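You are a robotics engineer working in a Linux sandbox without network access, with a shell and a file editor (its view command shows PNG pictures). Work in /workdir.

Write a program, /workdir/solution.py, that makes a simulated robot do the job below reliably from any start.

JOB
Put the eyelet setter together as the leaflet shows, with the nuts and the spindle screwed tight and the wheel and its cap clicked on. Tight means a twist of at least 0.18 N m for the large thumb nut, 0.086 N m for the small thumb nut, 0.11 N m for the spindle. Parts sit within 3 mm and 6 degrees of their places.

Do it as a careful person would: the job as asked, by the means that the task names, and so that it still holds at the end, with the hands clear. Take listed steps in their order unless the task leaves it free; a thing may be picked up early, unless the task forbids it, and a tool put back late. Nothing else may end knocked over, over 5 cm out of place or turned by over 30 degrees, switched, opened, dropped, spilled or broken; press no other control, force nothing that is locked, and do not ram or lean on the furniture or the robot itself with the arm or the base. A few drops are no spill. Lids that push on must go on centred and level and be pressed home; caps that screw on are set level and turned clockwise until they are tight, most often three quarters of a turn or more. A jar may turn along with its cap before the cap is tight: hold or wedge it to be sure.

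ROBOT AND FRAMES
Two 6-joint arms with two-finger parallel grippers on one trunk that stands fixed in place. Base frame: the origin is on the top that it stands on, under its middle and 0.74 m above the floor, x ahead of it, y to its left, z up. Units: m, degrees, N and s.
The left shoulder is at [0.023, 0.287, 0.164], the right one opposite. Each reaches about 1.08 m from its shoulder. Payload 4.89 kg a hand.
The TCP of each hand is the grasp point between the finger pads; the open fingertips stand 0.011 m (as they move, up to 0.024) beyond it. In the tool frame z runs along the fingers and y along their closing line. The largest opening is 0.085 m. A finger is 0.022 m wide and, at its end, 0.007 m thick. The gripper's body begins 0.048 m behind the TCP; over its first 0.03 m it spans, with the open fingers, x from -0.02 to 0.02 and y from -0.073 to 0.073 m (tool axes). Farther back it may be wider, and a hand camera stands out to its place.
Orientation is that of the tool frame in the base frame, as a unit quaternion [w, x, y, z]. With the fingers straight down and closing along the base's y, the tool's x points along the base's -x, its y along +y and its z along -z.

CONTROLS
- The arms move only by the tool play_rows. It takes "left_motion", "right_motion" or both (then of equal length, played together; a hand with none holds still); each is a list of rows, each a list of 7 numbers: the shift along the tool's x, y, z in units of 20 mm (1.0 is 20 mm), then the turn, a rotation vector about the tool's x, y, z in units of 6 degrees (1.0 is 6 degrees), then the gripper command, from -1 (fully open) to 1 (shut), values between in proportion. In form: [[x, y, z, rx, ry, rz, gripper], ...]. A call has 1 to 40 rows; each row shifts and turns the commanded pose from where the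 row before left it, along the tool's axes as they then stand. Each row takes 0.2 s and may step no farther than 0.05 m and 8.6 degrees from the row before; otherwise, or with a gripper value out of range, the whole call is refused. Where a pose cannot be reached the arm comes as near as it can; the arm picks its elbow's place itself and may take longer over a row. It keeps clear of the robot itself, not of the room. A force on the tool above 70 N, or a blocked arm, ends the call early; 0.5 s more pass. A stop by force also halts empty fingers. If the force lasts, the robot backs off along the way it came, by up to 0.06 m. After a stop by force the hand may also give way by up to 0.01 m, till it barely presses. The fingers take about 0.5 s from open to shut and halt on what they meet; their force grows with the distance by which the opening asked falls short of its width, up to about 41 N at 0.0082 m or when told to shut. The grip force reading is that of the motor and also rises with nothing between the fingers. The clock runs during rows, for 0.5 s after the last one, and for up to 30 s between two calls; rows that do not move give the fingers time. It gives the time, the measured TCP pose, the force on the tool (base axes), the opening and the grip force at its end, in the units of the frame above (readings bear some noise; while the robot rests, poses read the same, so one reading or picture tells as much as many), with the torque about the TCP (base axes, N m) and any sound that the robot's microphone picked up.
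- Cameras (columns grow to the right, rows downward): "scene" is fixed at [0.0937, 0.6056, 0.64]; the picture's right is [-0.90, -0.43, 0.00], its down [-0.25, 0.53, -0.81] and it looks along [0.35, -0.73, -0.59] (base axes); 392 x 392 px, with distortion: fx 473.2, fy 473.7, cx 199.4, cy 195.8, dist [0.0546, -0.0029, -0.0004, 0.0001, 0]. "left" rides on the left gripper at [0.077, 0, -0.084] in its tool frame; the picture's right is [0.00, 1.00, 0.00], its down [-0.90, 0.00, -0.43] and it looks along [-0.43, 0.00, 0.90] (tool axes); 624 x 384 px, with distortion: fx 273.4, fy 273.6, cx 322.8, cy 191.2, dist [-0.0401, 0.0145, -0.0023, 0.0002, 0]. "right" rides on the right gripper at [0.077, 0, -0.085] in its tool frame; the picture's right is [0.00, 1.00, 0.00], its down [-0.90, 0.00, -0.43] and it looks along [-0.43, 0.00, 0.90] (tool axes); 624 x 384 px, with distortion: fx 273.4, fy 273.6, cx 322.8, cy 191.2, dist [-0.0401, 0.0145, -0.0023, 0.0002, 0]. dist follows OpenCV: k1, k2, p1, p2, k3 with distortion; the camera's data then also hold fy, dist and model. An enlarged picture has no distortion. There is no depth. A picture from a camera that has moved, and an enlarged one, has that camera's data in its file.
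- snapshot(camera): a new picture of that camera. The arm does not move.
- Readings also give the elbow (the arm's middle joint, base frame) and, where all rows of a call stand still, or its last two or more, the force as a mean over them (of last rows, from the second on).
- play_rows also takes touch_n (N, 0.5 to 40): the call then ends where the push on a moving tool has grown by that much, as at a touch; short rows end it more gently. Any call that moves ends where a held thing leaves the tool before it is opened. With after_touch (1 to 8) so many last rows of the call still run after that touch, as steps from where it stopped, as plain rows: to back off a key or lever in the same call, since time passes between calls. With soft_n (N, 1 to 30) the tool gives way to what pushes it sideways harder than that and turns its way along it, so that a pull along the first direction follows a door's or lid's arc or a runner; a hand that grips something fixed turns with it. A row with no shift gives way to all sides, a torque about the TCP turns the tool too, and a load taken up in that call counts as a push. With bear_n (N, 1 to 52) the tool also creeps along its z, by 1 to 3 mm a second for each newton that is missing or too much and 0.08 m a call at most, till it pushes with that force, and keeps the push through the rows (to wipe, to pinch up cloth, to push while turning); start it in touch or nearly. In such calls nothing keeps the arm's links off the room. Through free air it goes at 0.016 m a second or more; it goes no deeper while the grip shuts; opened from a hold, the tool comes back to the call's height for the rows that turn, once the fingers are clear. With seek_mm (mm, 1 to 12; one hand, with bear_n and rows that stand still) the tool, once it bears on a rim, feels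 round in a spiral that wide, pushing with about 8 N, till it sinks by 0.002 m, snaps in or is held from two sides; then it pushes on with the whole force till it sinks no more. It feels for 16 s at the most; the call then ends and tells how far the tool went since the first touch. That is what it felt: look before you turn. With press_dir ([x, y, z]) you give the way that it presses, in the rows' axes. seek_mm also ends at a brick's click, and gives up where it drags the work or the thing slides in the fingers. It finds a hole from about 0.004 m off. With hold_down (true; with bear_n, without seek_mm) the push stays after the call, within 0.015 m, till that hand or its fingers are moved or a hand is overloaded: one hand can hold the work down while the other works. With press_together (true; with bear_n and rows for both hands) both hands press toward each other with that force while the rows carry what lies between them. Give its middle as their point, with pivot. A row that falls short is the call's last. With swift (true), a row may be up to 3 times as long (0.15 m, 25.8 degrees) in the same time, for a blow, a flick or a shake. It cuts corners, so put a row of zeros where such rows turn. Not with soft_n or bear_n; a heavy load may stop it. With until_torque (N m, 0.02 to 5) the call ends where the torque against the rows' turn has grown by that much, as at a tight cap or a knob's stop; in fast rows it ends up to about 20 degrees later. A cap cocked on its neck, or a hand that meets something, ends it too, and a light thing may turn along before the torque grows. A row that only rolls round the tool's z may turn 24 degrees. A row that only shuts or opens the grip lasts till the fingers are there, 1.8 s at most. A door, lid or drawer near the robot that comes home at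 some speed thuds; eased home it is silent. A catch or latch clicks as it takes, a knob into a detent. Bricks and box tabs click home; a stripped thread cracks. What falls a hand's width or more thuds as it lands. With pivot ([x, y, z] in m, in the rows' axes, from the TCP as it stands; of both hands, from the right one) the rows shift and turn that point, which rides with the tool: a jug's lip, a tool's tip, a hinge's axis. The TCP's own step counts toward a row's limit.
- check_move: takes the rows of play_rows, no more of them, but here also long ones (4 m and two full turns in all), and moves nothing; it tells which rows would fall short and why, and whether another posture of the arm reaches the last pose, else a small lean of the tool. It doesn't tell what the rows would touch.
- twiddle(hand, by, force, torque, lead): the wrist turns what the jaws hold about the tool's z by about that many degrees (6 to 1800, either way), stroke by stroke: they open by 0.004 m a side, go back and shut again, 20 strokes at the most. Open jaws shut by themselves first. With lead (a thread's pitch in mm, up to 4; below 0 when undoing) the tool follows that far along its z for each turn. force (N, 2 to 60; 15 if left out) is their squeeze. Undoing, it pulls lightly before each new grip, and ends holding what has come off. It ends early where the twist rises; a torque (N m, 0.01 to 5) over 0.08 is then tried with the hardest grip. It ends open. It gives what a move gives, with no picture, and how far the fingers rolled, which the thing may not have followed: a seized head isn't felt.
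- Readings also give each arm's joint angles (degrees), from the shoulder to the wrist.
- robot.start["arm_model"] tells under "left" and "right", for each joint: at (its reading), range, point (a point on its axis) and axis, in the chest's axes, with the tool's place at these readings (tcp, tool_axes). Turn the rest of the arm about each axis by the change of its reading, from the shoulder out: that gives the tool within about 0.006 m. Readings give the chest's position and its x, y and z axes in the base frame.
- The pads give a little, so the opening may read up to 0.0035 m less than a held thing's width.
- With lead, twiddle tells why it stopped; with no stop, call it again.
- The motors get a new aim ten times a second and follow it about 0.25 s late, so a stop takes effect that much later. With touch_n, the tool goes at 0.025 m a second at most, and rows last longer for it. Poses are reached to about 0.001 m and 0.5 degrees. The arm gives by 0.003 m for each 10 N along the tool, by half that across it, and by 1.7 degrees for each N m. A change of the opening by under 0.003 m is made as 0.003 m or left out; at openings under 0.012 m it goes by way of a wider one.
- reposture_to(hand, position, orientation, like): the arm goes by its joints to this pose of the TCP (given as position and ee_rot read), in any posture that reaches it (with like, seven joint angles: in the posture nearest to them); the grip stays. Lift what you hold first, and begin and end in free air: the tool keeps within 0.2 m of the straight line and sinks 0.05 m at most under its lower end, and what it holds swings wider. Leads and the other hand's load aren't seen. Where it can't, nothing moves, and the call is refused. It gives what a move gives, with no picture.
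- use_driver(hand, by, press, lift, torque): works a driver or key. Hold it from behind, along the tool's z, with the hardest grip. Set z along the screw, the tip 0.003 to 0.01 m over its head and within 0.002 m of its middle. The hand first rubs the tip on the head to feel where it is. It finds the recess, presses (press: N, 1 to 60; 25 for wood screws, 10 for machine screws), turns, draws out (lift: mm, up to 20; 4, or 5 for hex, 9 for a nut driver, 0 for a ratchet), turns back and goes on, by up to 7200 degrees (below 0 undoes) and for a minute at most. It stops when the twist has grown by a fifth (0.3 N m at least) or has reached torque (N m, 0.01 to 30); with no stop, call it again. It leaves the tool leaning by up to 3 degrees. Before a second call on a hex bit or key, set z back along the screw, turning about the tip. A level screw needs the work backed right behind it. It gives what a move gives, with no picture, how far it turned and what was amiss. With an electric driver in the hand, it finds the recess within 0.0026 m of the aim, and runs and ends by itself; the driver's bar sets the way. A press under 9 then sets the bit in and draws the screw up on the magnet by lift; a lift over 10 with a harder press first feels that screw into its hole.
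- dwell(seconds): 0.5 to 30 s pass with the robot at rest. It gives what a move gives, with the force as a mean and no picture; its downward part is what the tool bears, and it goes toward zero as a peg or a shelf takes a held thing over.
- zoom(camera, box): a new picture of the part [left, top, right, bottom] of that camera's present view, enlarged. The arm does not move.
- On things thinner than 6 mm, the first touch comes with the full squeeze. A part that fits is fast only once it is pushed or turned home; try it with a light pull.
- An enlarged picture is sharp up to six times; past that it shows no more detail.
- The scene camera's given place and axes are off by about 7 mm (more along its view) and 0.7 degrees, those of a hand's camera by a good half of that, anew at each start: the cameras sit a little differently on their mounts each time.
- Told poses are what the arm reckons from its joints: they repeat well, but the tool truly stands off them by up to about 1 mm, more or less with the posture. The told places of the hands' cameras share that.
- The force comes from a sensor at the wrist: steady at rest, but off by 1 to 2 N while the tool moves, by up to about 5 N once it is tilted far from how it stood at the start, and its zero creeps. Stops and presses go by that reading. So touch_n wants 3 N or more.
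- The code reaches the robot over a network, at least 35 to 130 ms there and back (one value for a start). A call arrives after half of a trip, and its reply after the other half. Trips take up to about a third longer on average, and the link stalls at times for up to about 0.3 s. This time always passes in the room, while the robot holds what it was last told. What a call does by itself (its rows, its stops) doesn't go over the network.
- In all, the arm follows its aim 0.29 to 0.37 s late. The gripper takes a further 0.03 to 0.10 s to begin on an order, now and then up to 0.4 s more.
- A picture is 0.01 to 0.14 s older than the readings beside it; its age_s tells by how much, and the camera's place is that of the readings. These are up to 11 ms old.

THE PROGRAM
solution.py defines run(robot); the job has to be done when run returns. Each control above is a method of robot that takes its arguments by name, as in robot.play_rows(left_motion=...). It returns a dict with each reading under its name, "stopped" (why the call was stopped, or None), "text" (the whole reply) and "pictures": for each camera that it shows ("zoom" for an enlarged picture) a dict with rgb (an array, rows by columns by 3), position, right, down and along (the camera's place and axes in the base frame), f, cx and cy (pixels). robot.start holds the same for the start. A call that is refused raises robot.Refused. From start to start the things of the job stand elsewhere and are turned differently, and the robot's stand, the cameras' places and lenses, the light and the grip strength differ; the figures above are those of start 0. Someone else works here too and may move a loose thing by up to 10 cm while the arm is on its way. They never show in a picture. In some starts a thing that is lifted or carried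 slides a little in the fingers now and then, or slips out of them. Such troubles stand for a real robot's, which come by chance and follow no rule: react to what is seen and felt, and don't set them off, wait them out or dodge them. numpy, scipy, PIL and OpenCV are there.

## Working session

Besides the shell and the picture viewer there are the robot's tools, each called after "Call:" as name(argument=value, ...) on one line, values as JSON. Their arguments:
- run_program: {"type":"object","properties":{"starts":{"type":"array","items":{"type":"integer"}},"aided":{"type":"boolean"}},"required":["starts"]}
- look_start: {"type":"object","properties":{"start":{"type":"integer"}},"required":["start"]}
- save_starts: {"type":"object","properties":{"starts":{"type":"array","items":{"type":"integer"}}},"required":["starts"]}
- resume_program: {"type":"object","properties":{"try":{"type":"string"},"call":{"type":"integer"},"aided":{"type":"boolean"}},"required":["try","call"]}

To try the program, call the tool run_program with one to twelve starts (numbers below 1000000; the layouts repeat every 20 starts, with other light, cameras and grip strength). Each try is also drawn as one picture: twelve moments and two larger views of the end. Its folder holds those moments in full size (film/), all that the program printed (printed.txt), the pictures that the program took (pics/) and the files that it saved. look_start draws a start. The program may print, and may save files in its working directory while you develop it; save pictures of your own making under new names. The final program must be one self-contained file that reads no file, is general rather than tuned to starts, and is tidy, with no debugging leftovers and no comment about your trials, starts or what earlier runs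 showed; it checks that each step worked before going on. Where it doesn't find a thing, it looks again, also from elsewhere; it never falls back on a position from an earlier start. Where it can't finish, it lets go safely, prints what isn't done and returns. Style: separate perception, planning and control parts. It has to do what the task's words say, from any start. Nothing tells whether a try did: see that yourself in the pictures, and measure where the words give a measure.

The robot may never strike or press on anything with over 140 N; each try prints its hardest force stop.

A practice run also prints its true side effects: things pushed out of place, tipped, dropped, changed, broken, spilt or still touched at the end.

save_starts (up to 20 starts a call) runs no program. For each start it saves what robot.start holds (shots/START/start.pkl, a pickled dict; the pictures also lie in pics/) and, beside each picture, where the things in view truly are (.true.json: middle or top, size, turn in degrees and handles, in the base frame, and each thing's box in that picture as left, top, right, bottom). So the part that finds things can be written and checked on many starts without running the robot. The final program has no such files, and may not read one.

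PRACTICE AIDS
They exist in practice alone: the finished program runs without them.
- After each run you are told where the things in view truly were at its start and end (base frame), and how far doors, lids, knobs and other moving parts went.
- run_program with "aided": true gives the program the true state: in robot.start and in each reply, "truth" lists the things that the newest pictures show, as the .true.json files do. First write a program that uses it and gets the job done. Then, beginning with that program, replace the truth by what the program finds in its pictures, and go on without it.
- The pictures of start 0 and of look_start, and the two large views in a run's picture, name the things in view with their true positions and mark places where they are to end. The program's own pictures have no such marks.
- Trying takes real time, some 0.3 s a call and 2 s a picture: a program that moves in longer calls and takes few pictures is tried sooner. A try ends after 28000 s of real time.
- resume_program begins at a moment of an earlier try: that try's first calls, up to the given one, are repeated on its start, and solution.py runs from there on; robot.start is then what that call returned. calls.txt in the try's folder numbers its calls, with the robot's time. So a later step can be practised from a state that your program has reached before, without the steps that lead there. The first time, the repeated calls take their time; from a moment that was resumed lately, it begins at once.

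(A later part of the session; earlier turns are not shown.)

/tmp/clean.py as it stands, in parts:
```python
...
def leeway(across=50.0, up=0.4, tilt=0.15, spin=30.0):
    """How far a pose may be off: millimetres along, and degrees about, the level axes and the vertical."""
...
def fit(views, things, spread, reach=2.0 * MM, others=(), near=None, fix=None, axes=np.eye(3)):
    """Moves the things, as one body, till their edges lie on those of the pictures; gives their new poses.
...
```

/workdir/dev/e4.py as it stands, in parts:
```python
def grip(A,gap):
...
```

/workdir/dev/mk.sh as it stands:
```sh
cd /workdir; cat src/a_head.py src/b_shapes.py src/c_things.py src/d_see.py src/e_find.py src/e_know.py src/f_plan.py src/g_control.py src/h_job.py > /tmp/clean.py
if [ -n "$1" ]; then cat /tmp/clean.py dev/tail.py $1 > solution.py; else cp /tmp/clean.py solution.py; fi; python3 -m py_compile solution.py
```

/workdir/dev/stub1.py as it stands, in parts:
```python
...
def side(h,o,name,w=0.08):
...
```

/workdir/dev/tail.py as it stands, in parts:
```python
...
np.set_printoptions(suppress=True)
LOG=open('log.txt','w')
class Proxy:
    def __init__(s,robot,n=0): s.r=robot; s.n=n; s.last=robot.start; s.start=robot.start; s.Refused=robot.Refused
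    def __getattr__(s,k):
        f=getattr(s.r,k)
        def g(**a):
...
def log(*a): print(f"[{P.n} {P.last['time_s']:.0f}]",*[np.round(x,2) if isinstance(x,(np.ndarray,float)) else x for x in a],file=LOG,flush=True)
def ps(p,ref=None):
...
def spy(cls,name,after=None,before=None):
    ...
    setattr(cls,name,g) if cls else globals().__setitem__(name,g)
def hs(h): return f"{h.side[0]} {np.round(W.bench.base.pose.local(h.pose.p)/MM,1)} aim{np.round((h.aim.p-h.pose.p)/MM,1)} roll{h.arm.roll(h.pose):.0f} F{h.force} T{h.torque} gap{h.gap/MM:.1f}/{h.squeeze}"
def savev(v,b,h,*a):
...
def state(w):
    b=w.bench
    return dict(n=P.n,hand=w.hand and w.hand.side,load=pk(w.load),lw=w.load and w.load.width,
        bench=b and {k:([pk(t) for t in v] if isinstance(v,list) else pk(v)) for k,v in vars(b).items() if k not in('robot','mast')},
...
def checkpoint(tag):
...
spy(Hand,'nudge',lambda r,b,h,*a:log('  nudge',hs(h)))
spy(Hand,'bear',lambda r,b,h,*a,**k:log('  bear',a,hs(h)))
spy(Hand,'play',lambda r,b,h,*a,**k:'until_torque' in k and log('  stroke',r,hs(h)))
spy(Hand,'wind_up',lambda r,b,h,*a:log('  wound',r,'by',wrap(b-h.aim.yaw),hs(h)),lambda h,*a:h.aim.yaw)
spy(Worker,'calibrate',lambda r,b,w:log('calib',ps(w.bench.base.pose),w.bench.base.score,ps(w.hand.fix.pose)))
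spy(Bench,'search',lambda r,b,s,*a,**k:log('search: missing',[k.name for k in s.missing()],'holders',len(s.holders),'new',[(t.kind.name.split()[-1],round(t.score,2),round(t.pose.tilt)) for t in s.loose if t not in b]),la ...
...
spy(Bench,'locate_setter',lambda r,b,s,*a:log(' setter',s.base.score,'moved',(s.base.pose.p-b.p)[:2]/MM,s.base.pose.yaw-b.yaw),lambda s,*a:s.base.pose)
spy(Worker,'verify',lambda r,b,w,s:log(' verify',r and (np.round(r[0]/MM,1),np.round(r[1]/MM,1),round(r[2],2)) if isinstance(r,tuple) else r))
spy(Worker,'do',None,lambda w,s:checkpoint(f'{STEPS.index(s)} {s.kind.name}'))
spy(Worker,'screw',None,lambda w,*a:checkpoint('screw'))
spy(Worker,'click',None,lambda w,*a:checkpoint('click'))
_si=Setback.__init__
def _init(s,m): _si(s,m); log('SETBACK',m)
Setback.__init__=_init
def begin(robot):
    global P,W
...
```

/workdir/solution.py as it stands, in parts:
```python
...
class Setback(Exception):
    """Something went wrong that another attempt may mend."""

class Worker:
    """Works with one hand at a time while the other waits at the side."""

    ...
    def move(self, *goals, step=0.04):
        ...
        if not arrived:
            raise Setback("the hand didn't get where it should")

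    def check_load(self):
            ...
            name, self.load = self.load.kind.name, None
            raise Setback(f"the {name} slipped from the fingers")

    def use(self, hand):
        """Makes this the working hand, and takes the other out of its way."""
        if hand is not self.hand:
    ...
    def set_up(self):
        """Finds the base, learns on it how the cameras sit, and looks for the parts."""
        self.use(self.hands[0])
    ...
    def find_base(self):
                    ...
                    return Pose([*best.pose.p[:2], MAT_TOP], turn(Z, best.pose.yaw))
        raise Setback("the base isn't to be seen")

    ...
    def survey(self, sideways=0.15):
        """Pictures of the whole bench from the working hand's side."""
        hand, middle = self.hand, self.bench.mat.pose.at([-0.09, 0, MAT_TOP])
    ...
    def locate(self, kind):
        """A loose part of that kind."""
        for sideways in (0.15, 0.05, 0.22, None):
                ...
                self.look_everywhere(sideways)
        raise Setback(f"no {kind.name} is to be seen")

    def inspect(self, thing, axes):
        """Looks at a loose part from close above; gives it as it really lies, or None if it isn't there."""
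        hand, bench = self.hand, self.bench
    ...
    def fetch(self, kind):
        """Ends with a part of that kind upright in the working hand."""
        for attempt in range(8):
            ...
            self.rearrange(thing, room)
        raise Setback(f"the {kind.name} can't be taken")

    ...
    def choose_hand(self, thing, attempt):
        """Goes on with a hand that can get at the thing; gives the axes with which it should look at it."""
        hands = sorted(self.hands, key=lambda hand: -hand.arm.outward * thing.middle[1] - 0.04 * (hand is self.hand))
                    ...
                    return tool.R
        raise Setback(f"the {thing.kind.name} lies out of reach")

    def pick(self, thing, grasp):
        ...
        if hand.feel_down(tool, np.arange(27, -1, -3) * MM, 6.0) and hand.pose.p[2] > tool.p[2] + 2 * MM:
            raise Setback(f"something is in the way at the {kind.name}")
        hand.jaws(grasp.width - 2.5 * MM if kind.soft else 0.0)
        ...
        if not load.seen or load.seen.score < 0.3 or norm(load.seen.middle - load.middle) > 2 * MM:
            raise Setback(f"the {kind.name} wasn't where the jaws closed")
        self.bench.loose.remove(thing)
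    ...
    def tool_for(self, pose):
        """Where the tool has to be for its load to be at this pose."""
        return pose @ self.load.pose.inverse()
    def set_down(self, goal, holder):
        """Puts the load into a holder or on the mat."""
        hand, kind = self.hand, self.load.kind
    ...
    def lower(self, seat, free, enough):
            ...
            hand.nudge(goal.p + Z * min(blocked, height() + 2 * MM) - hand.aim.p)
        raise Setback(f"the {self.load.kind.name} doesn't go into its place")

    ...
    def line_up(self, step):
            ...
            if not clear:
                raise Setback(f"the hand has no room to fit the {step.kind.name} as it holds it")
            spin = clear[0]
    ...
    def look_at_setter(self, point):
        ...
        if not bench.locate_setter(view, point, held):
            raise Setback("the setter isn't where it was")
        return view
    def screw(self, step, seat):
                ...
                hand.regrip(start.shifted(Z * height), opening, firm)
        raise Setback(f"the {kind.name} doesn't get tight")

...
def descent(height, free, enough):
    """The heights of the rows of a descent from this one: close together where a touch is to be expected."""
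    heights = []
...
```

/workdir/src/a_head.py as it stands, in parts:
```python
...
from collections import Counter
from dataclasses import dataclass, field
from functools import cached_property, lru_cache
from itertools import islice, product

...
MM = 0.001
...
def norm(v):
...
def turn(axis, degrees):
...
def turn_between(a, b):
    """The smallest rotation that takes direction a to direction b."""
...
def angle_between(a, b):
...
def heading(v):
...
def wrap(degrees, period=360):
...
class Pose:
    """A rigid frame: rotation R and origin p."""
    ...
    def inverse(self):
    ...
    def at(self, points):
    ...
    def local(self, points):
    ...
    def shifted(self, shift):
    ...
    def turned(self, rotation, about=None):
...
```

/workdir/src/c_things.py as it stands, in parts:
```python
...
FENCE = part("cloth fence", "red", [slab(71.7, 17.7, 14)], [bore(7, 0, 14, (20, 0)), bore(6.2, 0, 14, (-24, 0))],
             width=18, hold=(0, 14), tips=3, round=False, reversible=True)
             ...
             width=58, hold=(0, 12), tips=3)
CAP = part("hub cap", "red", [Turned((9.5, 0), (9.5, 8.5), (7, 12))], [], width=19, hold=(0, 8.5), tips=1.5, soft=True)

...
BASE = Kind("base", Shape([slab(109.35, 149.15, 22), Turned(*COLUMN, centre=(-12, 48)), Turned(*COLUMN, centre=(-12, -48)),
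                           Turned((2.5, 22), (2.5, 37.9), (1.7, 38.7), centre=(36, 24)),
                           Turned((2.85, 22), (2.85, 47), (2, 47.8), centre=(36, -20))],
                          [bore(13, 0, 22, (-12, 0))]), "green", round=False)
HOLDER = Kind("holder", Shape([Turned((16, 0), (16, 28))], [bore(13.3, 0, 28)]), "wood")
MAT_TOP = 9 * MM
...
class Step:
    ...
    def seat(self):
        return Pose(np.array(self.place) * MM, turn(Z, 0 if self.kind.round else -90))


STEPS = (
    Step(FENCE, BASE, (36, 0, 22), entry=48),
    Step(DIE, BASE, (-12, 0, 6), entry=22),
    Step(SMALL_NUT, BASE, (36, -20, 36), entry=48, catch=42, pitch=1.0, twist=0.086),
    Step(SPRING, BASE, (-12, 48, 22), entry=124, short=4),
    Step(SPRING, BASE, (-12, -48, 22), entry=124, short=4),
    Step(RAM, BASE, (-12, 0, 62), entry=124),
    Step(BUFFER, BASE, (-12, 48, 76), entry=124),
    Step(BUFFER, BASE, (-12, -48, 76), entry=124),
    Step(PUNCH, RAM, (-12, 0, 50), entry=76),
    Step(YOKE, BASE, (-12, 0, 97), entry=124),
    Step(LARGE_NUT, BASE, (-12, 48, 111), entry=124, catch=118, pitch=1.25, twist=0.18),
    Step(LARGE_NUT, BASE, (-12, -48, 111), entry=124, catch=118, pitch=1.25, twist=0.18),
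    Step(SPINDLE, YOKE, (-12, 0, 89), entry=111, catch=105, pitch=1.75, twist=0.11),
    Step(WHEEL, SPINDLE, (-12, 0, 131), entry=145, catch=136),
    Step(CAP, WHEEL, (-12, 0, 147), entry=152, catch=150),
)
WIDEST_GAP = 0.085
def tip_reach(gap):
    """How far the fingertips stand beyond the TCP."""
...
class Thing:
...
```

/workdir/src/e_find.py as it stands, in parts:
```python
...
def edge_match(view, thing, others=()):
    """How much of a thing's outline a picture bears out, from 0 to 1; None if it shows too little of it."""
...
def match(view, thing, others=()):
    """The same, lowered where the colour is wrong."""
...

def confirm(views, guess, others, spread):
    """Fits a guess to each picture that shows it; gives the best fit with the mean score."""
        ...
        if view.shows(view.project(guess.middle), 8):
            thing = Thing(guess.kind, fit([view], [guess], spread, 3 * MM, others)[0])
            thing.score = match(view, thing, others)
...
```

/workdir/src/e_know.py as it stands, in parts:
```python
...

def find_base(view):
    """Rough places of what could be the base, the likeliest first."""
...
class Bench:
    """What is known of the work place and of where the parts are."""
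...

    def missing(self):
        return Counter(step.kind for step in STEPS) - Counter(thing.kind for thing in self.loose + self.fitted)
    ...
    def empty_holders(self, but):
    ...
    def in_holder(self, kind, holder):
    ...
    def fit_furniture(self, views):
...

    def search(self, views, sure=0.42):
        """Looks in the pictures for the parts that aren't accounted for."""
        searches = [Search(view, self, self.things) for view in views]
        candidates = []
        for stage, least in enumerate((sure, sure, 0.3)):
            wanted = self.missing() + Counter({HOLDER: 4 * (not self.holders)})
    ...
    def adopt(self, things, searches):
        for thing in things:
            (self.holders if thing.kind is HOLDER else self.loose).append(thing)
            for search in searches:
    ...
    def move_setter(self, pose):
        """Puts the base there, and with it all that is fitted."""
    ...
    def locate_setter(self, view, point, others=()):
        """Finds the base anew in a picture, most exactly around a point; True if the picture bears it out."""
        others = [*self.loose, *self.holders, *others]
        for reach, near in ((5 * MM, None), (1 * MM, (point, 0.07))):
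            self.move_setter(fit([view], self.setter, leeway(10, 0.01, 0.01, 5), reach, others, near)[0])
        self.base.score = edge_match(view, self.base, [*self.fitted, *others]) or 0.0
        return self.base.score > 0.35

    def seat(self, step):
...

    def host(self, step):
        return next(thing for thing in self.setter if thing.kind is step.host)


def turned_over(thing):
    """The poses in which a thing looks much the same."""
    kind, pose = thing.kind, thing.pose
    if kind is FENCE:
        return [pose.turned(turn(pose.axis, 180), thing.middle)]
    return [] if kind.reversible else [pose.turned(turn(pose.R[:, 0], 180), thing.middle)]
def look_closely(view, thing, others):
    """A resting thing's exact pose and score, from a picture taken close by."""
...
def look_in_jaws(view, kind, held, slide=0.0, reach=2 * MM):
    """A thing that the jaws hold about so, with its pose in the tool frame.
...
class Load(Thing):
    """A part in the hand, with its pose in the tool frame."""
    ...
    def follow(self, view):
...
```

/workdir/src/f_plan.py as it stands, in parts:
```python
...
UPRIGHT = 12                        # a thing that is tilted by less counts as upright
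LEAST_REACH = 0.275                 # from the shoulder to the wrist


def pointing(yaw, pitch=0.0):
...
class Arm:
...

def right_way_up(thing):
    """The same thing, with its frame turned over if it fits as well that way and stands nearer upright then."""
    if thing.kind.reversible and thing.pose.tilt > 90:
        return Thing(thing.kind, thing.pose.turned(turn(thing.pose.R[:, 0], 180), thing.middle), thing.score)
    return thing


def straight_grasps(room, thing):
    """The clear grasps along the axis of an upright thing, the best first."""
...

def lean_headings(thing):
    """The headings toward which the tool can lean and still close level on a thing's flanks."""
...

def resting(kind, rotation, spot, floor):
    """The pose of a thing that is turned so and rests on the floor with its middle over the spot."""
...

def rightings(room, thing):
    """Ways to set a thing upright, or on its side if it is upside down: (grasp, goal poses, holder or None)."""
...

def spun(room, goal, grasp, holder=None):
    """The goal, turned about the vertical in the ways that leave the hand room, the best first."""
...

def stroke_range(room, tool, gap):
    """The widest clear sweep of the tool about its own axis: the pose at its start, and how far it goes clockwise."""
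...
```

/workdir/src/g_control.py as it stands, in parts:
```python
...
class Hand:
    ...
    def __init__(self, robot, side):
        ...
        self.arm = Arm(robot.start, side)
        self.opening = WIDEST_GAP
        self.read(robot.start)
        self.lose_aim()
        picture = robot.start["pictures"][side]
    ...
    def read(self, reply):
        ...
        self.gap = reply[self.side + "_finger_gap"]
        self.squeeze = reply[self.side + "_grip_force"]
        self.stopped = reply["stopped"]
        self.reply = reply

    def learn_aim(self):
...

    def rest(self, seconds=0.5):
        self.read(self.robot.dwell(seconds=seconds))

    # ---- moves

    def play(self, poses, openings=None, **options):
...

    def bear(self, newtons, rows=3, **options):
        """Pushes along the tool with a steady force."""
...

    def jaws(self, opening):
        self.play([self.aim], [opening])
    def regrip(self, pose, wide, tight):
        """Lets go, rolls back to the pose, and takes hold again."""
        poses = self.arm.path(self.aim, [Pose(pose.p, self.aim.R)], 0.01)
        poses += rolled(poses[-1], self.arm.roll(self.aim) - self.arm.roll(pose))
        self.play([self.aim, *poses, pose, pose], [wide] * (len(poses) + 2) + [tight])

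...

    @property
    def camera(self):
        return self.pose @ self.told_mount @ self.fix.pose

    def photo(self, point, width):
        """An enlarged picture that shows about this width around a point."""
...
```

```bash
cd /workdir
python3 - <<'EE'
p='src/c_things.py'; s=open(p).read()
s=s.replace("tips=1.5, soft=True)","tips=1.5)")
s=s.replace("catch=118,","catch=118.5,").replace("catch=105","catch=100").replace("catch=136","catch=132.5").replace("catch=150","catch=148")
s=s.replace('''        return Pose(np.array(self.place) * MM, turn(Z, 0 if self.kind.round else -90))
''','''        return Pose(np.array(self.place) * MM, turn(Z, 0 if self.kind.round else -90))

    @property
    def way(self):
        """How far it goes down from where it first meets the host."""
        return (self.entry - self.place[2]) * MM

    @property
    def last_stretch(self):
        """How much of that way it doesn't go by being lowered."""
        return (self.catch - self.place[2] if self.catch else self.short) * MM
''')
open(p,'w').write(s)

p='src/g_control.py'; s=open(p).read()
s=s.replace('''        self.squeeze = reply[self.side + "_grip_force"]
        self.stopped = reply["stopped"]
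        self.reply = reply
''','''        self.stopped = reply["stopped"]
        self.snaps += "snap" in reply.get("heard", "")
''')
s=s.replace('''        self.opening = WIDEST_GAP
        self.read''','''        self.opening = WIDEST_GAP
        self.snaps = 0              # heard so far
        self.read''')
a=s.index("    def bear"); b=s.index("    def jaws")
s=s[:a]+'''    def press(self, newtons):
        """Pushes down harder and harder, up to this force, until something snaps; then eases off."""
        snaps, start, idle = self.snaps, self.aim.p[2], self.force[2]
        while self.snaps == snaps and self.force[2] - idle < newtons and start - self.pose.p[2] < 6 * MM:
            self.nudge(-Z * 1.5 * MM)
            if self.stopped:
                break
        self.nudge(Z * (self.pose.p[2] - self.aim.p[2]))

'''+s[b:]
open(p,'w').write(s)

p='src/e_know.py'; s=open(p).read()
s=s.replace('''    def host(self, step):
        return next(thing for thing in self.setter if thing.kind is step.host)
''','''    def host(self, step):
        return next(thing for thing in self.setter if thing.kind is step.host)

    def look_above_seat(self, views, step, heights):
        """The step's part at whichever of these heights above its place the pictures bear out best."""
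        fits = [confirm(views, Thing(step.kind, self.seat(step).shifted(Z * height)), self.setter, leeway(0.6, 0.05, 0.05, 1), MM)
                for height in heights]
        return max(fits, key=lambda thing: thing.score + 0.1 * (thing is fits[0]))
''')
s=s.replace('''    def search(self, views, sure=0.42):
        """Looks in the pictures for the parts that aren't accounted for."""
''','''    def search(self, views, bars=(0.42, 0.42, 0.3)):
        """Looks in the pictures for the parts that aren't accounted for; bars are the least scores of each stage."""
''').replace("enumerate((sure, sure, 0.3))","enumerate(bars)")
open(p,'w').write(s)

p='src/e_find.py'; s=open(p).read()
s=s.replace("def confirm(views, guess, others, spread):","def confirm(views, guess, others, spread, reach=3 * MM):").replace("fit([view], [guess], spread, 3 * MM, others)","fit([view], [guess], spread, reach, others)")
open(p,'w').write(s)

p='src/f_plan.py'; s=open(p).read()
s=s.replace('''def lean_headings(thing):''','''def viewpoints(room, point, yaw, lowest, gap):
    """Clear poses from which the hand's camera sees a point from about this heading, the lowest first."""
    for height, aside, lean in product(lowest + np.arange(4) * 0.04, (0, 25, -25), (0, 25, -25)):
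        axes = pointing(yaw + aside, lean)
        tool = Pose(point - axes[:, 2] * height, axes)
        if room.clearance(tool, gap) > 0.015:
            yield tool


def lean_headings(thing):''')
a=s.index('def rightings'); b=s.index('def spun')
s=s[:a]+'''def places_for(room, thing, rotation):
    """Where a thing that is turned so can be put: (pose, the level around it, holder or None)."""
    bench, kind = room.bench, thing.kind
    if kind.shank and Pose(R=rotation).tilt < UPRIGHT:
        holders = sorted(bench.empty_holders(thing), key=lambda holder: norm(holder.middle - thing.middle))
        return [(Pose(bench.in_holder(kind, holder).p, rotation), holder.top, holder) for holder in holders]
    return [(resting(kind, rotation, spot, MAT_TOP), MAT_TOP, None) for spot in free_spots(room, thing)]


def rightings(room, thing):
    """Ways to set a thing upright, or on its side if it is upside down: (grasp, goal poses, holder or None)."""
    pose, floor = thing.pose, room.bench.floor(thing.middle)
    swing = pose.tilt if pose.tilt < 110 else pose.tilt - 90
    for toward in lean_headings(thing) if swing > UPRIGHT else ():
        places = places_for(room, thing, turn(turn(Z, toward) @ Y, -swing) @ pose.R)
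        for flipped, share, (goal, level, holder) in product((False, True), (0.35, 0.45, 0.25), places):
            grasp = slanted_grasp(thing, goal, level, floor, toward, share * swing, flipped)
            if grasp and room.clearance(pose @ grasp.tool, grasp.opening()) > 3 * MM:
                yield grasp, spun(room, goal, grasp, holder), holder


'''+s[b:]
s=s.replace('''def stroke_range(''','''def fitting_spin(room, step, grasp):
    """By how much the step's part should be turned about its axis for the hand to have room; None if it has none."""
    seat = room.bench.seat(step).shifted(Z * (step.last_stretch + 2 * MM))
    if step.pitch and angle_between(grasp.tool.axis, -Z) < 2:
        tool = room.bench.seat(step) @ grasp.tool
        return stroke_range(room, tool, grasp.opening(0.007))[0].yaw - tool.yaw
    spins = range(0, 360, 15) if step.kind.round else (0,) if step.kind is FENCE else (0, 180)
    options = ((spin, seat.turned(turn(Z, spin)) @ grasp.tool, grasp.opening(0.008), 0) for spin in spins)
    return next(iter(room.ranked(options, least=0.0)), None)


def stroke_range(''')
open(p,'w').write(s)
EE
cat > src/h_job.py <<'EE'


# ======================================================================================
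# The job
# ======================================================================================

SIDE_GIVE = 0.15 * MM               # of the arm, for each newton
SEARCH_OFFSETS = [turn(Z, yaw) @ X * radius * MM for radius, count in ((0.9, 4), (1.8, 8))
                  for yaw in np.arange(count) * 360 / count]


class Setback(Exception):
    """Something went wrong that another attempt may mend."""


def descent(height, free, enough):
    """The heights of the rows of a descent from this one: close together where a touch is to be expected."""
    heights = []
    while height > -1.5 * MM or not heights:
        height -= MM if height > free - 4 * MM or height < enough + 4 * MM else 3 * MM
        heights.append(height)
    return heights


class Worker:
    """Works with one hand at a time while the other waits at the side."""

    def __init__(self, robot):
        self.troubles = Setback, robot.Refused
        self.hands = [Hand(robot, side) for side in ("left", "right")]
        self.hand = None
        self.bench = None
        self.load = None
        self.left_at = None         # where the present step's part last left the fingers
        self.fast = False           # whether that part has been screwed tight or clicked on

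    def persist(self, action, *arguments, attempts=8):
        """Does something, and begins it anew after each setback."""
        for attempt in range(1, attempts + 1):
            try:
                return action(*arguments)
            except self.troubles as trouble:
                if attempt == attempts:
                    raise
                print(f"Another attempt, since {trouble}.")
                with suppress(*self.troubles):
                    self.back_off(keep_load=attempt % 2)

    def back_off(self, keep_load):
        hand = self.hand
        hand.lose_aim()
        if not self.load:
            hand.jaws(min(max(hand.gap + 0.008, hand.opening, 0.03), WIDEST_GAP))
        self.move(Pose([*hand.aim.p[:2], min(hand.aim.p[2] + 0.05, 0.36)], hand.aim.R), step=0.015)
        if self.load and not keep_load:
            self.put_aside()

    # ---- getting about

    def room(self, *but):
        return Room(self.bench, self.hand.arm, but)

    def go(self, goal):
        hand = self.hand
        self.move(*self.room().route(hand.aim, goal, hand.gap, self.load) if self.bench else [goal])

    def move(self, *goals, step=0.04):
        arrived = self.hand.travel(*goals, step=step)
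        self.check_load()
        if not arrived:
            if self.load:
                self.look_at_load()
            raise Setback("the hand didn't get where it should")

    def check_load(self, seen=True):
        if self.load and (self.hand.gap < self.load.width - 6 * MM or not seen):
            name, self.left_at, self.load = self.load.kind.name, self.hand.pose.at(self.load.middle), None
            raise Setback(f"the {name} slipped from the fingers")

    def use(self, hand):
        """Makes this the working hand, and takes the other out of its way."""
        if hand is not self.hand:
            self.hand = next(other for other in self.hands if other is not hand)
            self.park()
            self.hand = hand

    def park(self):
        self.go(Pose([0.45, 0.5 * self.hand.arm.outward, 0.34], DOWN))

    # ---- looking

    def set_up(self):
        """Finds the base, learns on it how the cameras sit, and looks for the parts."""
        self.use(self.hands[0])
        self.bench = Bench(self.find_base(), [hand.arm.foot for hand in self.hands])
        views = []
        for hand in self.hands:
            self.use(hand)
            self.calibrate()
            views += self.survey()
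        self.bench.fit_furniture(views)
        self.bench.search(views)

    def find_base(self):
        hand = self.hand
        for y in (0.0, 0.2, -0.2):
            self.go(eye_pose(hand.told_mount, [0.28, y, 0.46], [0.36, y, 0]))
            for place in find_base(hand.photo(hand.camera.at(Z * 0.4), 2.0))[:3]:
                view = hand.photo(place.p, 0.35)
                fits = [Thing(BASE, place.turned(turn(Z, yaw))) for yaw in (0, 180)]
                for found in fits:
                    found.pose = fit([view], [found], leeway(30, 8, 0.3, 10), 12 * MM)[0]
                    found.score = match(view, found) or 0.0
                best = max(fits, key=lambda found: found.score)
                if best.score > 0.3:
                    return Pose([*best.pose.p[:2], MAT_TOP], turn(Z, best.pose.yaw))
        raise Setback("the base isn't to be seen")

    def calibrate(self):
        hand, base = self.hand, self.bench.base
        facing = hand.arm.facing(Pose(base.pose.p + 0.2 * Z, DOWN))
        views, hand.fix.pose = [], Pose()
        for yaw, place in CALIBRATION_POSES:
            self.go(Pose(base.pose.p + turn(Z, facing + yaw) @ place, pointing(facing + yaw)))
            views.append(hand.photo(base.pose.p + 0.04 * Z, 0.3))
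        for reach in (12 * MM, 2 * MM):
            base.pose = fit(views, [base], leeway(50, 0.01, 0.01, 5), reach, fix=hand.fix)[0]
        base.score = min(edge_match(view, base) or 0.0 for view in views)
        if base.score < 0.35:
            raise Setback("the pictures of the base don't agree")

    def survey(self, sideways=0.15):
        """Pictures of the whole bench from the working hand's side."""
        hand, middle = self.hand, self.bench.mat.pose.at([-0.09, 0, MAT_TOP])
        views = []
        for x in (0.14, -0.04, -0.22):
            eye = np.r_[middle[:2] + [0.4 * x - 0.09, hand.arm.outward * sideways], 0.46]
            poses = [eye_pose(hand.told_mount, eye + ahead * X, middle + x * X) for ahead in (0, 0.06, 0.12)]
            pose = next(filter(hand.can_reach, poses), None)
            if pose:
                self.go(pose)
                views += [hand.photo(middle + [x, y, 0], 0.42) for y in (0.19, -0.19)]
        return views

    def look_everywhere(self, sideways):
        views = []
        for hand in sorted(self.hands, key=lambda hand: hand is not self.hand):
            self.use(hand)
            views += self.survey(sideways)
        self.bench.loose = []
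        self.bench.search(views)

    def views_around(self, point, lowest):
        """Takes the hand to three sides of a point in turn, and gives its height above the point at each."""
        hand, start = self.hand, self.hand.arm.angles(self.hand.aim)[1]
        for yaw, higher in ((0, 0), (120, 0.03), (-120, 0.1)):
            poses = viewpoints(self.room(), point, start + yaw, lowest + higher, hand.gap)
            pose = next(filter(hand.can_reach, islice(poses, 5)), None)
            if pose:
                self.go(pose)
                yield pose.p[2] - point[2]

    def look_around(self, point, kind):
        """Searches the surroundings of a point; gives the part of that kind that turns up there, or None."""
        bench, before = self.bench, list(self.bench.loose)
        views = [self.hand.photo(point, 0.11 + height) for height in self.views_around(point, 0.09)]
        bench.search(views, (0.55, 0.5, 0.5))
        for found in bench.loose:
            if found.kind is kind and found not in before:
                found.pose = fit(views, [found], leeway(5, 3, 10, 10), 2 * MM, bench.things)[0]
                return found
        return None

    def locate(self, kind):
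        """A loose part of that kind."""
        if self.left_at is not None:
            point, self.left_at = np.r_[self.left_at[:2], MAT_TOP], None
            self.look_around(point, kind)
        for sideways in (0.15, 0.05, 0.22, None):
            things = [thing for thing in self.bench.loose if thing.kind is kind]
            if things:
                return min(things, key=lambda thing: norm(thing.middle - self.hand.aim.p))
            if sideways:
                self.look_everywhere(sideways)
        raise Setback(f"no {kind.name} is to be seen")

    def inspect(self, thing, axes):
        """Looks at a loose part from close above; gives it as it really lies, or None if it isn't there."""
        bench = self.bench
        self.go(Pose(thing.middle - axes[:, 2] * (0.085 + thing.kind.shape.middle[2]), axes))
        bench.loose.remove(thing)
        found = look_closely(self.hand.photo(thing.middle, 0.2), thing, bench.things)
        if found.score < 0.55 or abs(wrap(found.pose.tilt, 90)) > 3:
            return self.look_around(thing.middle, thing.kind)
        bench.loose.append(found)
        return found

    def photo_of(self, load):
        return self.hand.photo(self.hand.pose.at(load.middle), max(0.07, 2.6 * load.kind.shape.radius))

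    def look_at_load(self):
        self.load.follow(self.photo_of(self.load))
        self.check_load(self.load.score > 0.3)

    def look_at_setter(self, point, others):
        """Measures the setter anew, most exactly around a point, with these other things before it."""
        view = self.hand.photo((point + self.bench.base.middle) / 2, 0.26)
        if not self.bench.locate_setter(view, point, others):
            raise Setback("the setter isn't where it was")
        return view

    def examine(self, step):
        """The step's part, if it is at or straight above its place; else None."""
        bench, views, found = self.bench, [], None
        seated = Thing(step.kind, bench.seat(step))
        for _ in self.views_around(seated.middle, max(bench.top, seated.top) + 0.055 - seated.middle[2]):
            views.append(self.look_at_setter(seated.middle, [seated]))
            found = bench.look_above_seat(views, step, [0.0])
            if found.score > 0.5:
                return found
        if views:
            found = bench.look_above_seat(views, step, [0.0, *np.arange(3 * MM, step.way + 2 * MM, 2 * MM)])
        return found if found and found.score > 0.33 else None

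    # ---- picking up

    def fetch(self, kind):
        """Ends with a part of that kind upright in the working hand."""
        for attempt in range(8):
            thing = self.locate(kind)
            seen = self.inspect(thing, self.choose_hand(thing, attempt))
            if not seen or norm(seen.middle - thing.middle) > 0.012:
                continue
            room, ahead = self.room(seen), self.hand.aim.R[:, 0]
            grasps = straight_grasps(room, seen)[:6]
            for grasp in sorted(grasps, key=lambda grasp: angle_between(seen.pose.R @ grasp.tool.R[:, 0], ahead) > 10):
                if self.reaches(seen.pose @ grasp.tool):
                    return self.pick(seen, grasp)
            self.rearrange(seen, room)
        raise Setback(f"the {kind.name} can't be taken")

    def reaches(self, tool):
        return self.hand.can_reach(Pose([*tool.p[:2], 0.2], tool.R), tool)

    def choose_hand(self, thing, attempt):
        """Goes on with a hand that can get at the thing; gives the axes with which it should look at it."""
        hands = sorted(self.hands, key=lambda hand: -hand.arm.outward * thing.middle[1] - 0.04 * (hand is self.hand))
        for hand in hands[::-1] if attempt % 4 == 3 else hands:
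            self.use(hand)
            for tool in approaches(self.room(thing), thing):
                if self.reaches(tool):
                    return tool.R
        self.bench.loose.remove(thing)
        raise Setback(f"the {thing.kind.name} lies out of reach")

    def take_hold(self, thing, grasp):
        hand, kind = self.hand, thing.kind
        tool = thing.pose @ grasp.tool
        hand.jaws(grasp.opening())
        self.go(tool.shifted(Z * 0.03))
        if hand.feel_down(tool, np.arange(27, -1, -3) * MM, 6.0) and hand.pose.p[2] > tool.p[2] + 2 * MM:
            raise Setback(f"something is in the way at the {kind.name}")
        hand.jaws(grasp.width - 2.5 * MM if kind.soft else 0.0)
        held = Pose(hand.pose.local(thing.pose.p), grasp.tool.R.T)
        held.p[1] -= held.at(kind.shape.middle)[1]
        load = Load(kind, held, width=grasp.width)
        if -4.5 * MM < hand.gap - grasp.width < 2 * MM:
            load.view = self.photo_of(load)
            load.seen = look_in_jaws(load.view, kind, held)
        if not load.seen or load.seen.score < 0.3 or norm(load.seen.middle - load.middle) > 2 * MM:
            raise Setback(f"the {kind.name} wasn't where the jaws closed")
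        self.load = load

    def pick(self, thing, grasp):
        self.take_hold(thing, grasp)
        self.bench.loose.remove(thing)
        self.move(self.hand.aim.shifted(Z * (0.02 + thing.kind.shank)), step=0.015)

    def rearrange(self, thing, room):
        """Sets a part upright, or else moves it to where it can be taken better."""
        for grasp, goals, holder in chain(rightings(room, thing), shiftings(room, thing)):
            if goals and self.reaches(thing.pose @ grasp.tool):
                goal = next((goal for goal in goals[:6] if self.reaches(goal @ grasp.tool)), None)
                if goal:
                    self.pick(thing, grasp)
                    return self.set_down(goal, holder)

    # ---- putting down

    def tool_for(self, pose):
        """Where the tool has to be for its load to be at this pose."""
        return pose @ self.load.pose.inverse()

    def put_aside(self):
        room, held = self.room(), Thing(self.load.kind, self.hand.pose @ self.load.pose)
        for place, _, holder in places_for(room, held, squared(held)):
            goals = spun(room, place, Grasp(self.load.pose.inverse(), self.load.width), holder)
            goal = next((goal for goal in goals[:6] if self.reaches(self.tool_for(goal))), None)
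            if goal:
                return self.set_down(goal, holder)

    def set_down(self, goal, holder):
        """Puts the load into a holder or on the mat."""
        hand, kind = self.hand, self.load.kind
        free = kind.shank if holder else 2 * MM
        self.go(self.tool_for(goal).shifted(Z * (free + 0.025)))
        self.look_at_load()
        if holder:
            view = hand.photo(holder.middle, 0.14)
            held = Thing(kind, view.tool @ self.load.pose)
            holder.pose = fit([view], [holder], leeway(5, 0.05, 0.05, 0.1), 4 * MM, [held])[0]
            goal = Pose(self.bench.in_holder(kind, holder).p, goal.R)
        self.lower(goal, free, free / 2 if holder else 4 * MM)
        self.load = None
        self.bench.loose.append(Thing(kind, goal))
        self.let_go()

    def lower(self, seat, free, enough):
        """Lowers the load by feel toward a seat, to within enough; it can first touch when it is free above it."""
        hand, tool = self.hand, self.tool_for(seat)

        def height():
            self.check_load()
            return hand.pose.p[2] - tool.p[2]

        if height() > free + 3 * MM:
            self.move(tool.shifted(Z * (free + 3 * MM)), step=0.015)
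        offsets, newtons, goal, idle = iter(SEARCH_OFFSETS), 6.0, tool, hand.rest()
        for _ in range(24):
            hand.feel_down(goal, descent(hand.aim.p[2] - tool.p[2], free, enough), newtons)
            blocked = height()
            if blocked < enough:
                return
            hand.nudge(-Z * newtons * 0.4 * MM)
            push = (hand.force - idle) * [1, 1, 0]
            if blocked - height() > 1.6 * MM or norm(push) > 1.5:
                goal = goal.shifted(push * SIDE_GIVE)
            elif blocked < free - 4 * MM:
                newtons += 4.0
            else:
                offset = next(offsets, None)
                if offset is None:
                    break
                self.move(goal.shifted(Z * (blocked + 2 * MM)))
                goal = tool.shifted(offset)
                blocked += 2 * MM
            if newtons > 18:
                break
            hand.nudge(goal.p + Z * min(blocked, height() + 2 * MM) - hand.aim.p)
        raise Setback(f"the {self.load.kind.name} doesn't go into its place")

    def let_go(self):
        hand = self.hand
        hand.jaws(min(hand.gap + 0.009, WIDEST_GAP))
        self.move(hand.aim.shifted(Z * 0.04), step=0.015)

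    # ---- fitting

    def do(self, step):
        self.left_at, self.fast = None, not step.catch
        self.bench.fitted.append(self.persist(self.fit_part, step))

    def fit_part(self, step):
        """Goes on from wherever the step's part is until it is seen in its place and is fast; gives it."""
        bench = self.bench
        for _ in range(3):
            near = self.left_at is not None and norm((self.left_at - bench.seat(step).p)[:2]) < 0.03
            found = self.examine(step) if near and not self.load else None
            if found and self.fast and found.pose.p[2] - bench.seat(step).p[2] < 2 * MM:
                return found
            self.bring_home(step, self.take_up_again(step, found) if found else self.line_up(step))
        raise Setback(f"the {step.kind.name} doesn't stay in its place")

    def take_up_again(self, step, thing):
        """Takes hold of a part that is on its way into its place; gives the pose that it has to get to."""
        grasps = straight_grasps(self.room(), thing)
        if not grasps:
            raise Setback(f"the hand has no room at the {step.kind.name}")
        self.take_hold(thing, grasps[0])
        return self.bench.seat(step)

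    def line_up(self, step):
        """Brings the step's part over its place and measures both; gives the pose that the part has to get to."""
        if not self.load:
            self.fetch(step.kind)
        bench, load = self.bench, self.load
        while True:
            held = load.pose
            spin = fitting_spin(self.room(), step, Grasp(held.inverse(), load.width))
            if spin is None:
                raise Setback(f"the hand has no room to fit the {step.kind.name} as it holds it")
            seat = bench.seat(step).turned(turn(Z, spin))
            hover = Z * (bench.top + 0.022 - seat.p[2])
            tool = self.tool_for(seat).shifted(hover)
            self.go(tool.shifted(tool.R @ [-0.045, 0.06 * (step.kind.shape.radius > 0.05), 0]))
            self.look_at_setter(seat.p + Z * step.way, [Thing(step.kind, self.hand.pose @ held)])
            seat = bench.seat(step).turned(turn(Z, spin))
            self.move(self.tool_for(seat).shifted(hover))
            self.look_at_load()
            if angle_between(held.axis, load.pose.axis) < 2 and norm(held.p - load.pose.p) < 2 * MM:
                return seat

    def bring_home(self, step, seat):
        snaps = self.hand.snaps
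        if step.catch:
            self.lower(seat, step.way, (step.way + step.last_stretch) / 2)
        else:
            self.lower(seat.shifted(Z * step.last_stretch), step.way - step.last_stretch, 1.5 * MM)
        height = self.hand.pose.p[2] - self.tool_for(seat).p[2]
        self.load, self.left_at = None, seat.p
        if step.pitch:
            self.screw(step, seat, height)
        elif step.catch:
            self.click(step, seat, snaps)
        self.fast = True
        self.let_go()

    def screw(self, step, seat, height):
        """Runs the part in the jaws down its thread from this height, stroke by stroke, and tightens it."""
        hand, kind = self.hand, step.kind
        opening, firm = kind.width + 0.007, kind.width - 4 * MM
        start, sweep = stroke_range(self.room(), seat @ straight_grasp(kind).tool, opening)
        if angle_between(hand.aim.axis, -Z) < 2 and abs(wrap(hand.aim.yaw - start.yaw)) < 4:
            hand.jaws(firm)
        else:
            hand.regrip(start.shifted(Z * height), opening, firm)
        for _ in range(int(16 * 360 / max(sweep, 60))):
            before = hand.arm.roll(hand.aim)
            stalled = hand.twist(sweep, 0.1)
            height = max(height - step.pitch * MM * (before - hand.arm.roll(hand.aim)) / 360, 0.0)
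            if stalled:
                hand.regrip(start.shifted(Z * height), opening, 0.0)
                if hand.wind_up(min(sweep, 50), step.twist + 0.15) > 1.2 * step.twist + 0.04:
                    return
            hand.regrip(start.shifted(Z * height), opening, firm)
            if hand.gap < kind.width - 3 * MM:
                break
        raise Setback(f"the {kind.name} doesn't get tight")

    def click(self, step, seat, snaps):
        """Presses the part in the jaws home, if need be with the fingertips on its top, till a new snap is heard."""
        hand = self.hand
        if hand.snaps == snaps:
            hand.press(24)
        if hand.snaps == snaps:
            self.let_go()
            hand.jaws(0.0)
            top = Pose(seat.p + Z * (step.kind.shape.high[2] + tip_reach(0)), pointing(hand.arm.angles(hand.aim)[1]))
            self.move(top.shifted(Z * 8 * MM), step=0.015)
            hand.feel_down(top, np.arange(7, -3, -1) * MM, 4.0)
            hand.press(52)
        if hand.snaps == snaps and self.hand.pose.p[2] > top.p[2] + 0.6 * MM:
            raise Setback(f"the {step.kind.name} doesn't click on")

    def withdraw(self):
        """Puts down what is still held, and takes the hand clear."""
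        if self.load:
            self.put_aside()
        self.park()


def run(robot):
    worker, to_do = Worker(robot), list(STEPS)
    try:
        worker.persist(worker.set_up, attempts=3)
        while to_do:
            worker.do(to_do[0])
            to_do.pop(0)
        print("The eyelet setter is put together.")
    except worker.troubles as trouble:
        print(f"Stopped, since {trouble}. Not fitted: {', '.join(step.kind.name for step in to_do)}.")
        with suppress(*worker.troubles):
            worker.back_off(keep_load=False)
    with suppress(*worker.troubles):
        worker.persist(worker.withdraw, attempts=3)
EE
python3 - <<'EE'
import os; os.chdir('/workdir')
p='src/a_head.py'; s=open(p).read()
s=s.replace("from dataclasses","from contextlib import suppress\nfrom dataclasses").replace("import islice, product","import chain, islice, product")
open(p,'w').write(s)
p='src/g_control.py'; s=open(p).read()
s=s.replace('''    def rest(self, seconds=0.5):
        self.read(self.robot.dwell(seconds=seconds))
''','''    def rest(self, seconds=0.5):
        """Gives the mean force at rest."""
        self.read(self.robot.dwell(seconds=seconds))
        return self.force
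''')
s=s.replace('''        poses = self.arm.path(self.aim, [Pose(pose.p, self.aim.R)], 0.01)
        poses += rolled(poses[-1], self.arm.roll(self.aim) - self.arm.roll(pose))
''','''        poses = self.arm.path(self.aim, [self.aim.turned(turn_between(self.aim.axis, pose.axis))], 0.01)
        poses += self.arm.path(poses[-1], [Pose(pose.p, poses[-1].R), pose], 0.01)
''')
open(p,'w').write(s)
p='src/f_plan.py'; s=open(p).read()
s=s.replace('''LEAST_REACH = 0.275                 # from the shoulder to the wrist
''','''LEAST_REACH = 0.275                 # from the shoulder to the wrist
CALIBRATION_POSES = (-120, (0, 0, 0.27)), (0, (0.03, 0.04, 0.18)), (120, (-0.02, 0, 0.19)), (0, (0.02, -0.06, 0.29))
''')
a=s.index('def right_way_up'); b=s.index('def straight_grasps')
s=s[:a]+s[b:]
s=s.replace('''def resting(''','''def squared(thing):
    """The nearest attitude in which a thing stands, or lies on its side."""
    pose = thing.pose
    return turn(turn(Z, heading(pose.axis)) @ Y, -wrap(pose.tilt, 90)) @ pose.R


def resting(''')
open(p,'w').write(s)
p='src/e_know.py'; s=open(p).read()
s=s.replace('''def find_base(view):''','''def right_way_up(thing):
    """Turns a thing's frame over if it fits as well that way and stands nearer upright then."""
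    if thing.kind.reversible and thing.pose.tilt > 90:
        thing.pose = thing.pose.turned(turn(thing.pose.R[:, 0], 180), thing.middle)
    return thing


def find_base(view):''')
s=s.replace("(self.holders if thing.kind is HOLDER else self.loose).append(thing)","(self.holders if thing.kind is HOLDER else self.loose).append(right_way_up(thing))")
s=s.replace('''    def missing(self):''','''    @property
    def top(self):
        return max(thing.top for thing in self.setter)

    def missing(self):''')
s=s.replace('''        others = [*self.loose, *self.holders, *others]
        for reach, near in ((5 * MM, None), (1 * MM, (point, 0.07))):
            self.move_setter(fit([view], self.setter, leeway(10, 0.01, 0.01, 5), reach, others, near)[0])
        self.base.score = edge_match(view, self.base, [*self.fitted, *others]) or 0.0
        return self.base.score > 0.35
''','''        others, before = [*self.loose, *self.holders, *others], self.base.pose
        for reach, near in ((5 * MM, None), (1 * MM, (point, 0.07))):
            self.move_setter(fit([view], self.setter, leeway(10, 0.01, 0.01, 5), reach, others, near)[0])
        self.base.score = edge_match(view, self.base, [*self.fitted, *others]) or 0.0
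        if self.base.score < 0.35:
            self.move_setter(before)
        return self.base.score >= 0.35
''')
open(p,'w').write(s)
p='dev/tail.py'; s=open(p).read()
s=s.replace("gap{h.gap/MM:.1f}/{h.squeeze}","gap{h.gap/MM:.1f}/{P.last[h.side+'_grip_force']}")
s=s.replace("spy(Hand,'bear',lambda r,b,h,*a,**k:log('  bear',a,hs(h)))\n","")
s=s.replace("spy(Worker,'verify',lambda r,b,w,s:log(' verify',r and (np.round(r[0]/MM,1),np.round(r[1]/MM,1),round(r[2],2)) if isinstance(r,tuple) else r))","spy(Worker,'examine',lambda r,b,w,s:log(' examine',r and (np.round((r.pose.p-w.bench.seat(s).p)/MM,1),round(r.score,2))))")
s=s.replace("log('calib',","log('calib',")
s=s.replace("spy(Worker,'screw',None,lambda w,*a:checkpoint('screw'))\nspy(Worker,'click',None,lambda w,*a:checkpoint('click'))\n","spy(Worker,'set_down',None,lambda w,g,h:log(' set_down',ps(g),'holder' if h else 'mat'))\n")
s=s.replace("dict(n=P.n,","dict(n=P.n,step=len(b.fitted) if b else 0,")
s=s.replace("def begin(robot):","""_Worker_init=Worker.__init__
def _winit(s,robot):
    global P,W
    if not isinstance(robot,Proxy): robot=P=Proxy(robot)
    W=s; _Worker_init(s,robot)
Worker.__init__=_winit
_run=run
def run(robot):
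    try: _run(robot)
    except Exception: log(traceback.format_exc()[-900:]); print('CRASH')
    log('END')
def begin(robot):""")
s=s.replace("LOG=open('log.txt','w')","LOG=open('log.txt','w')\n_print=print\ndef print(*a):\n    log('PRINT',*a)\n    if not str(a[0]).startswith('Another'): _print(*a)")
open(p,'w').write(s)
EE
echo "" > dev/none.py; sh dev/mk.sh dev/none.py; python3 -c "import solution"; grep -n "right_way_up\|\.squeeze\|\.reply" src/*.py dev/h.py | head
```

```text
src/e_know.py:20:def right_way_up(thing):
src/e_know.py:106:            (self.holders if thing.kind is HOLDER else self.loose).append(right_way_up(thing))
```

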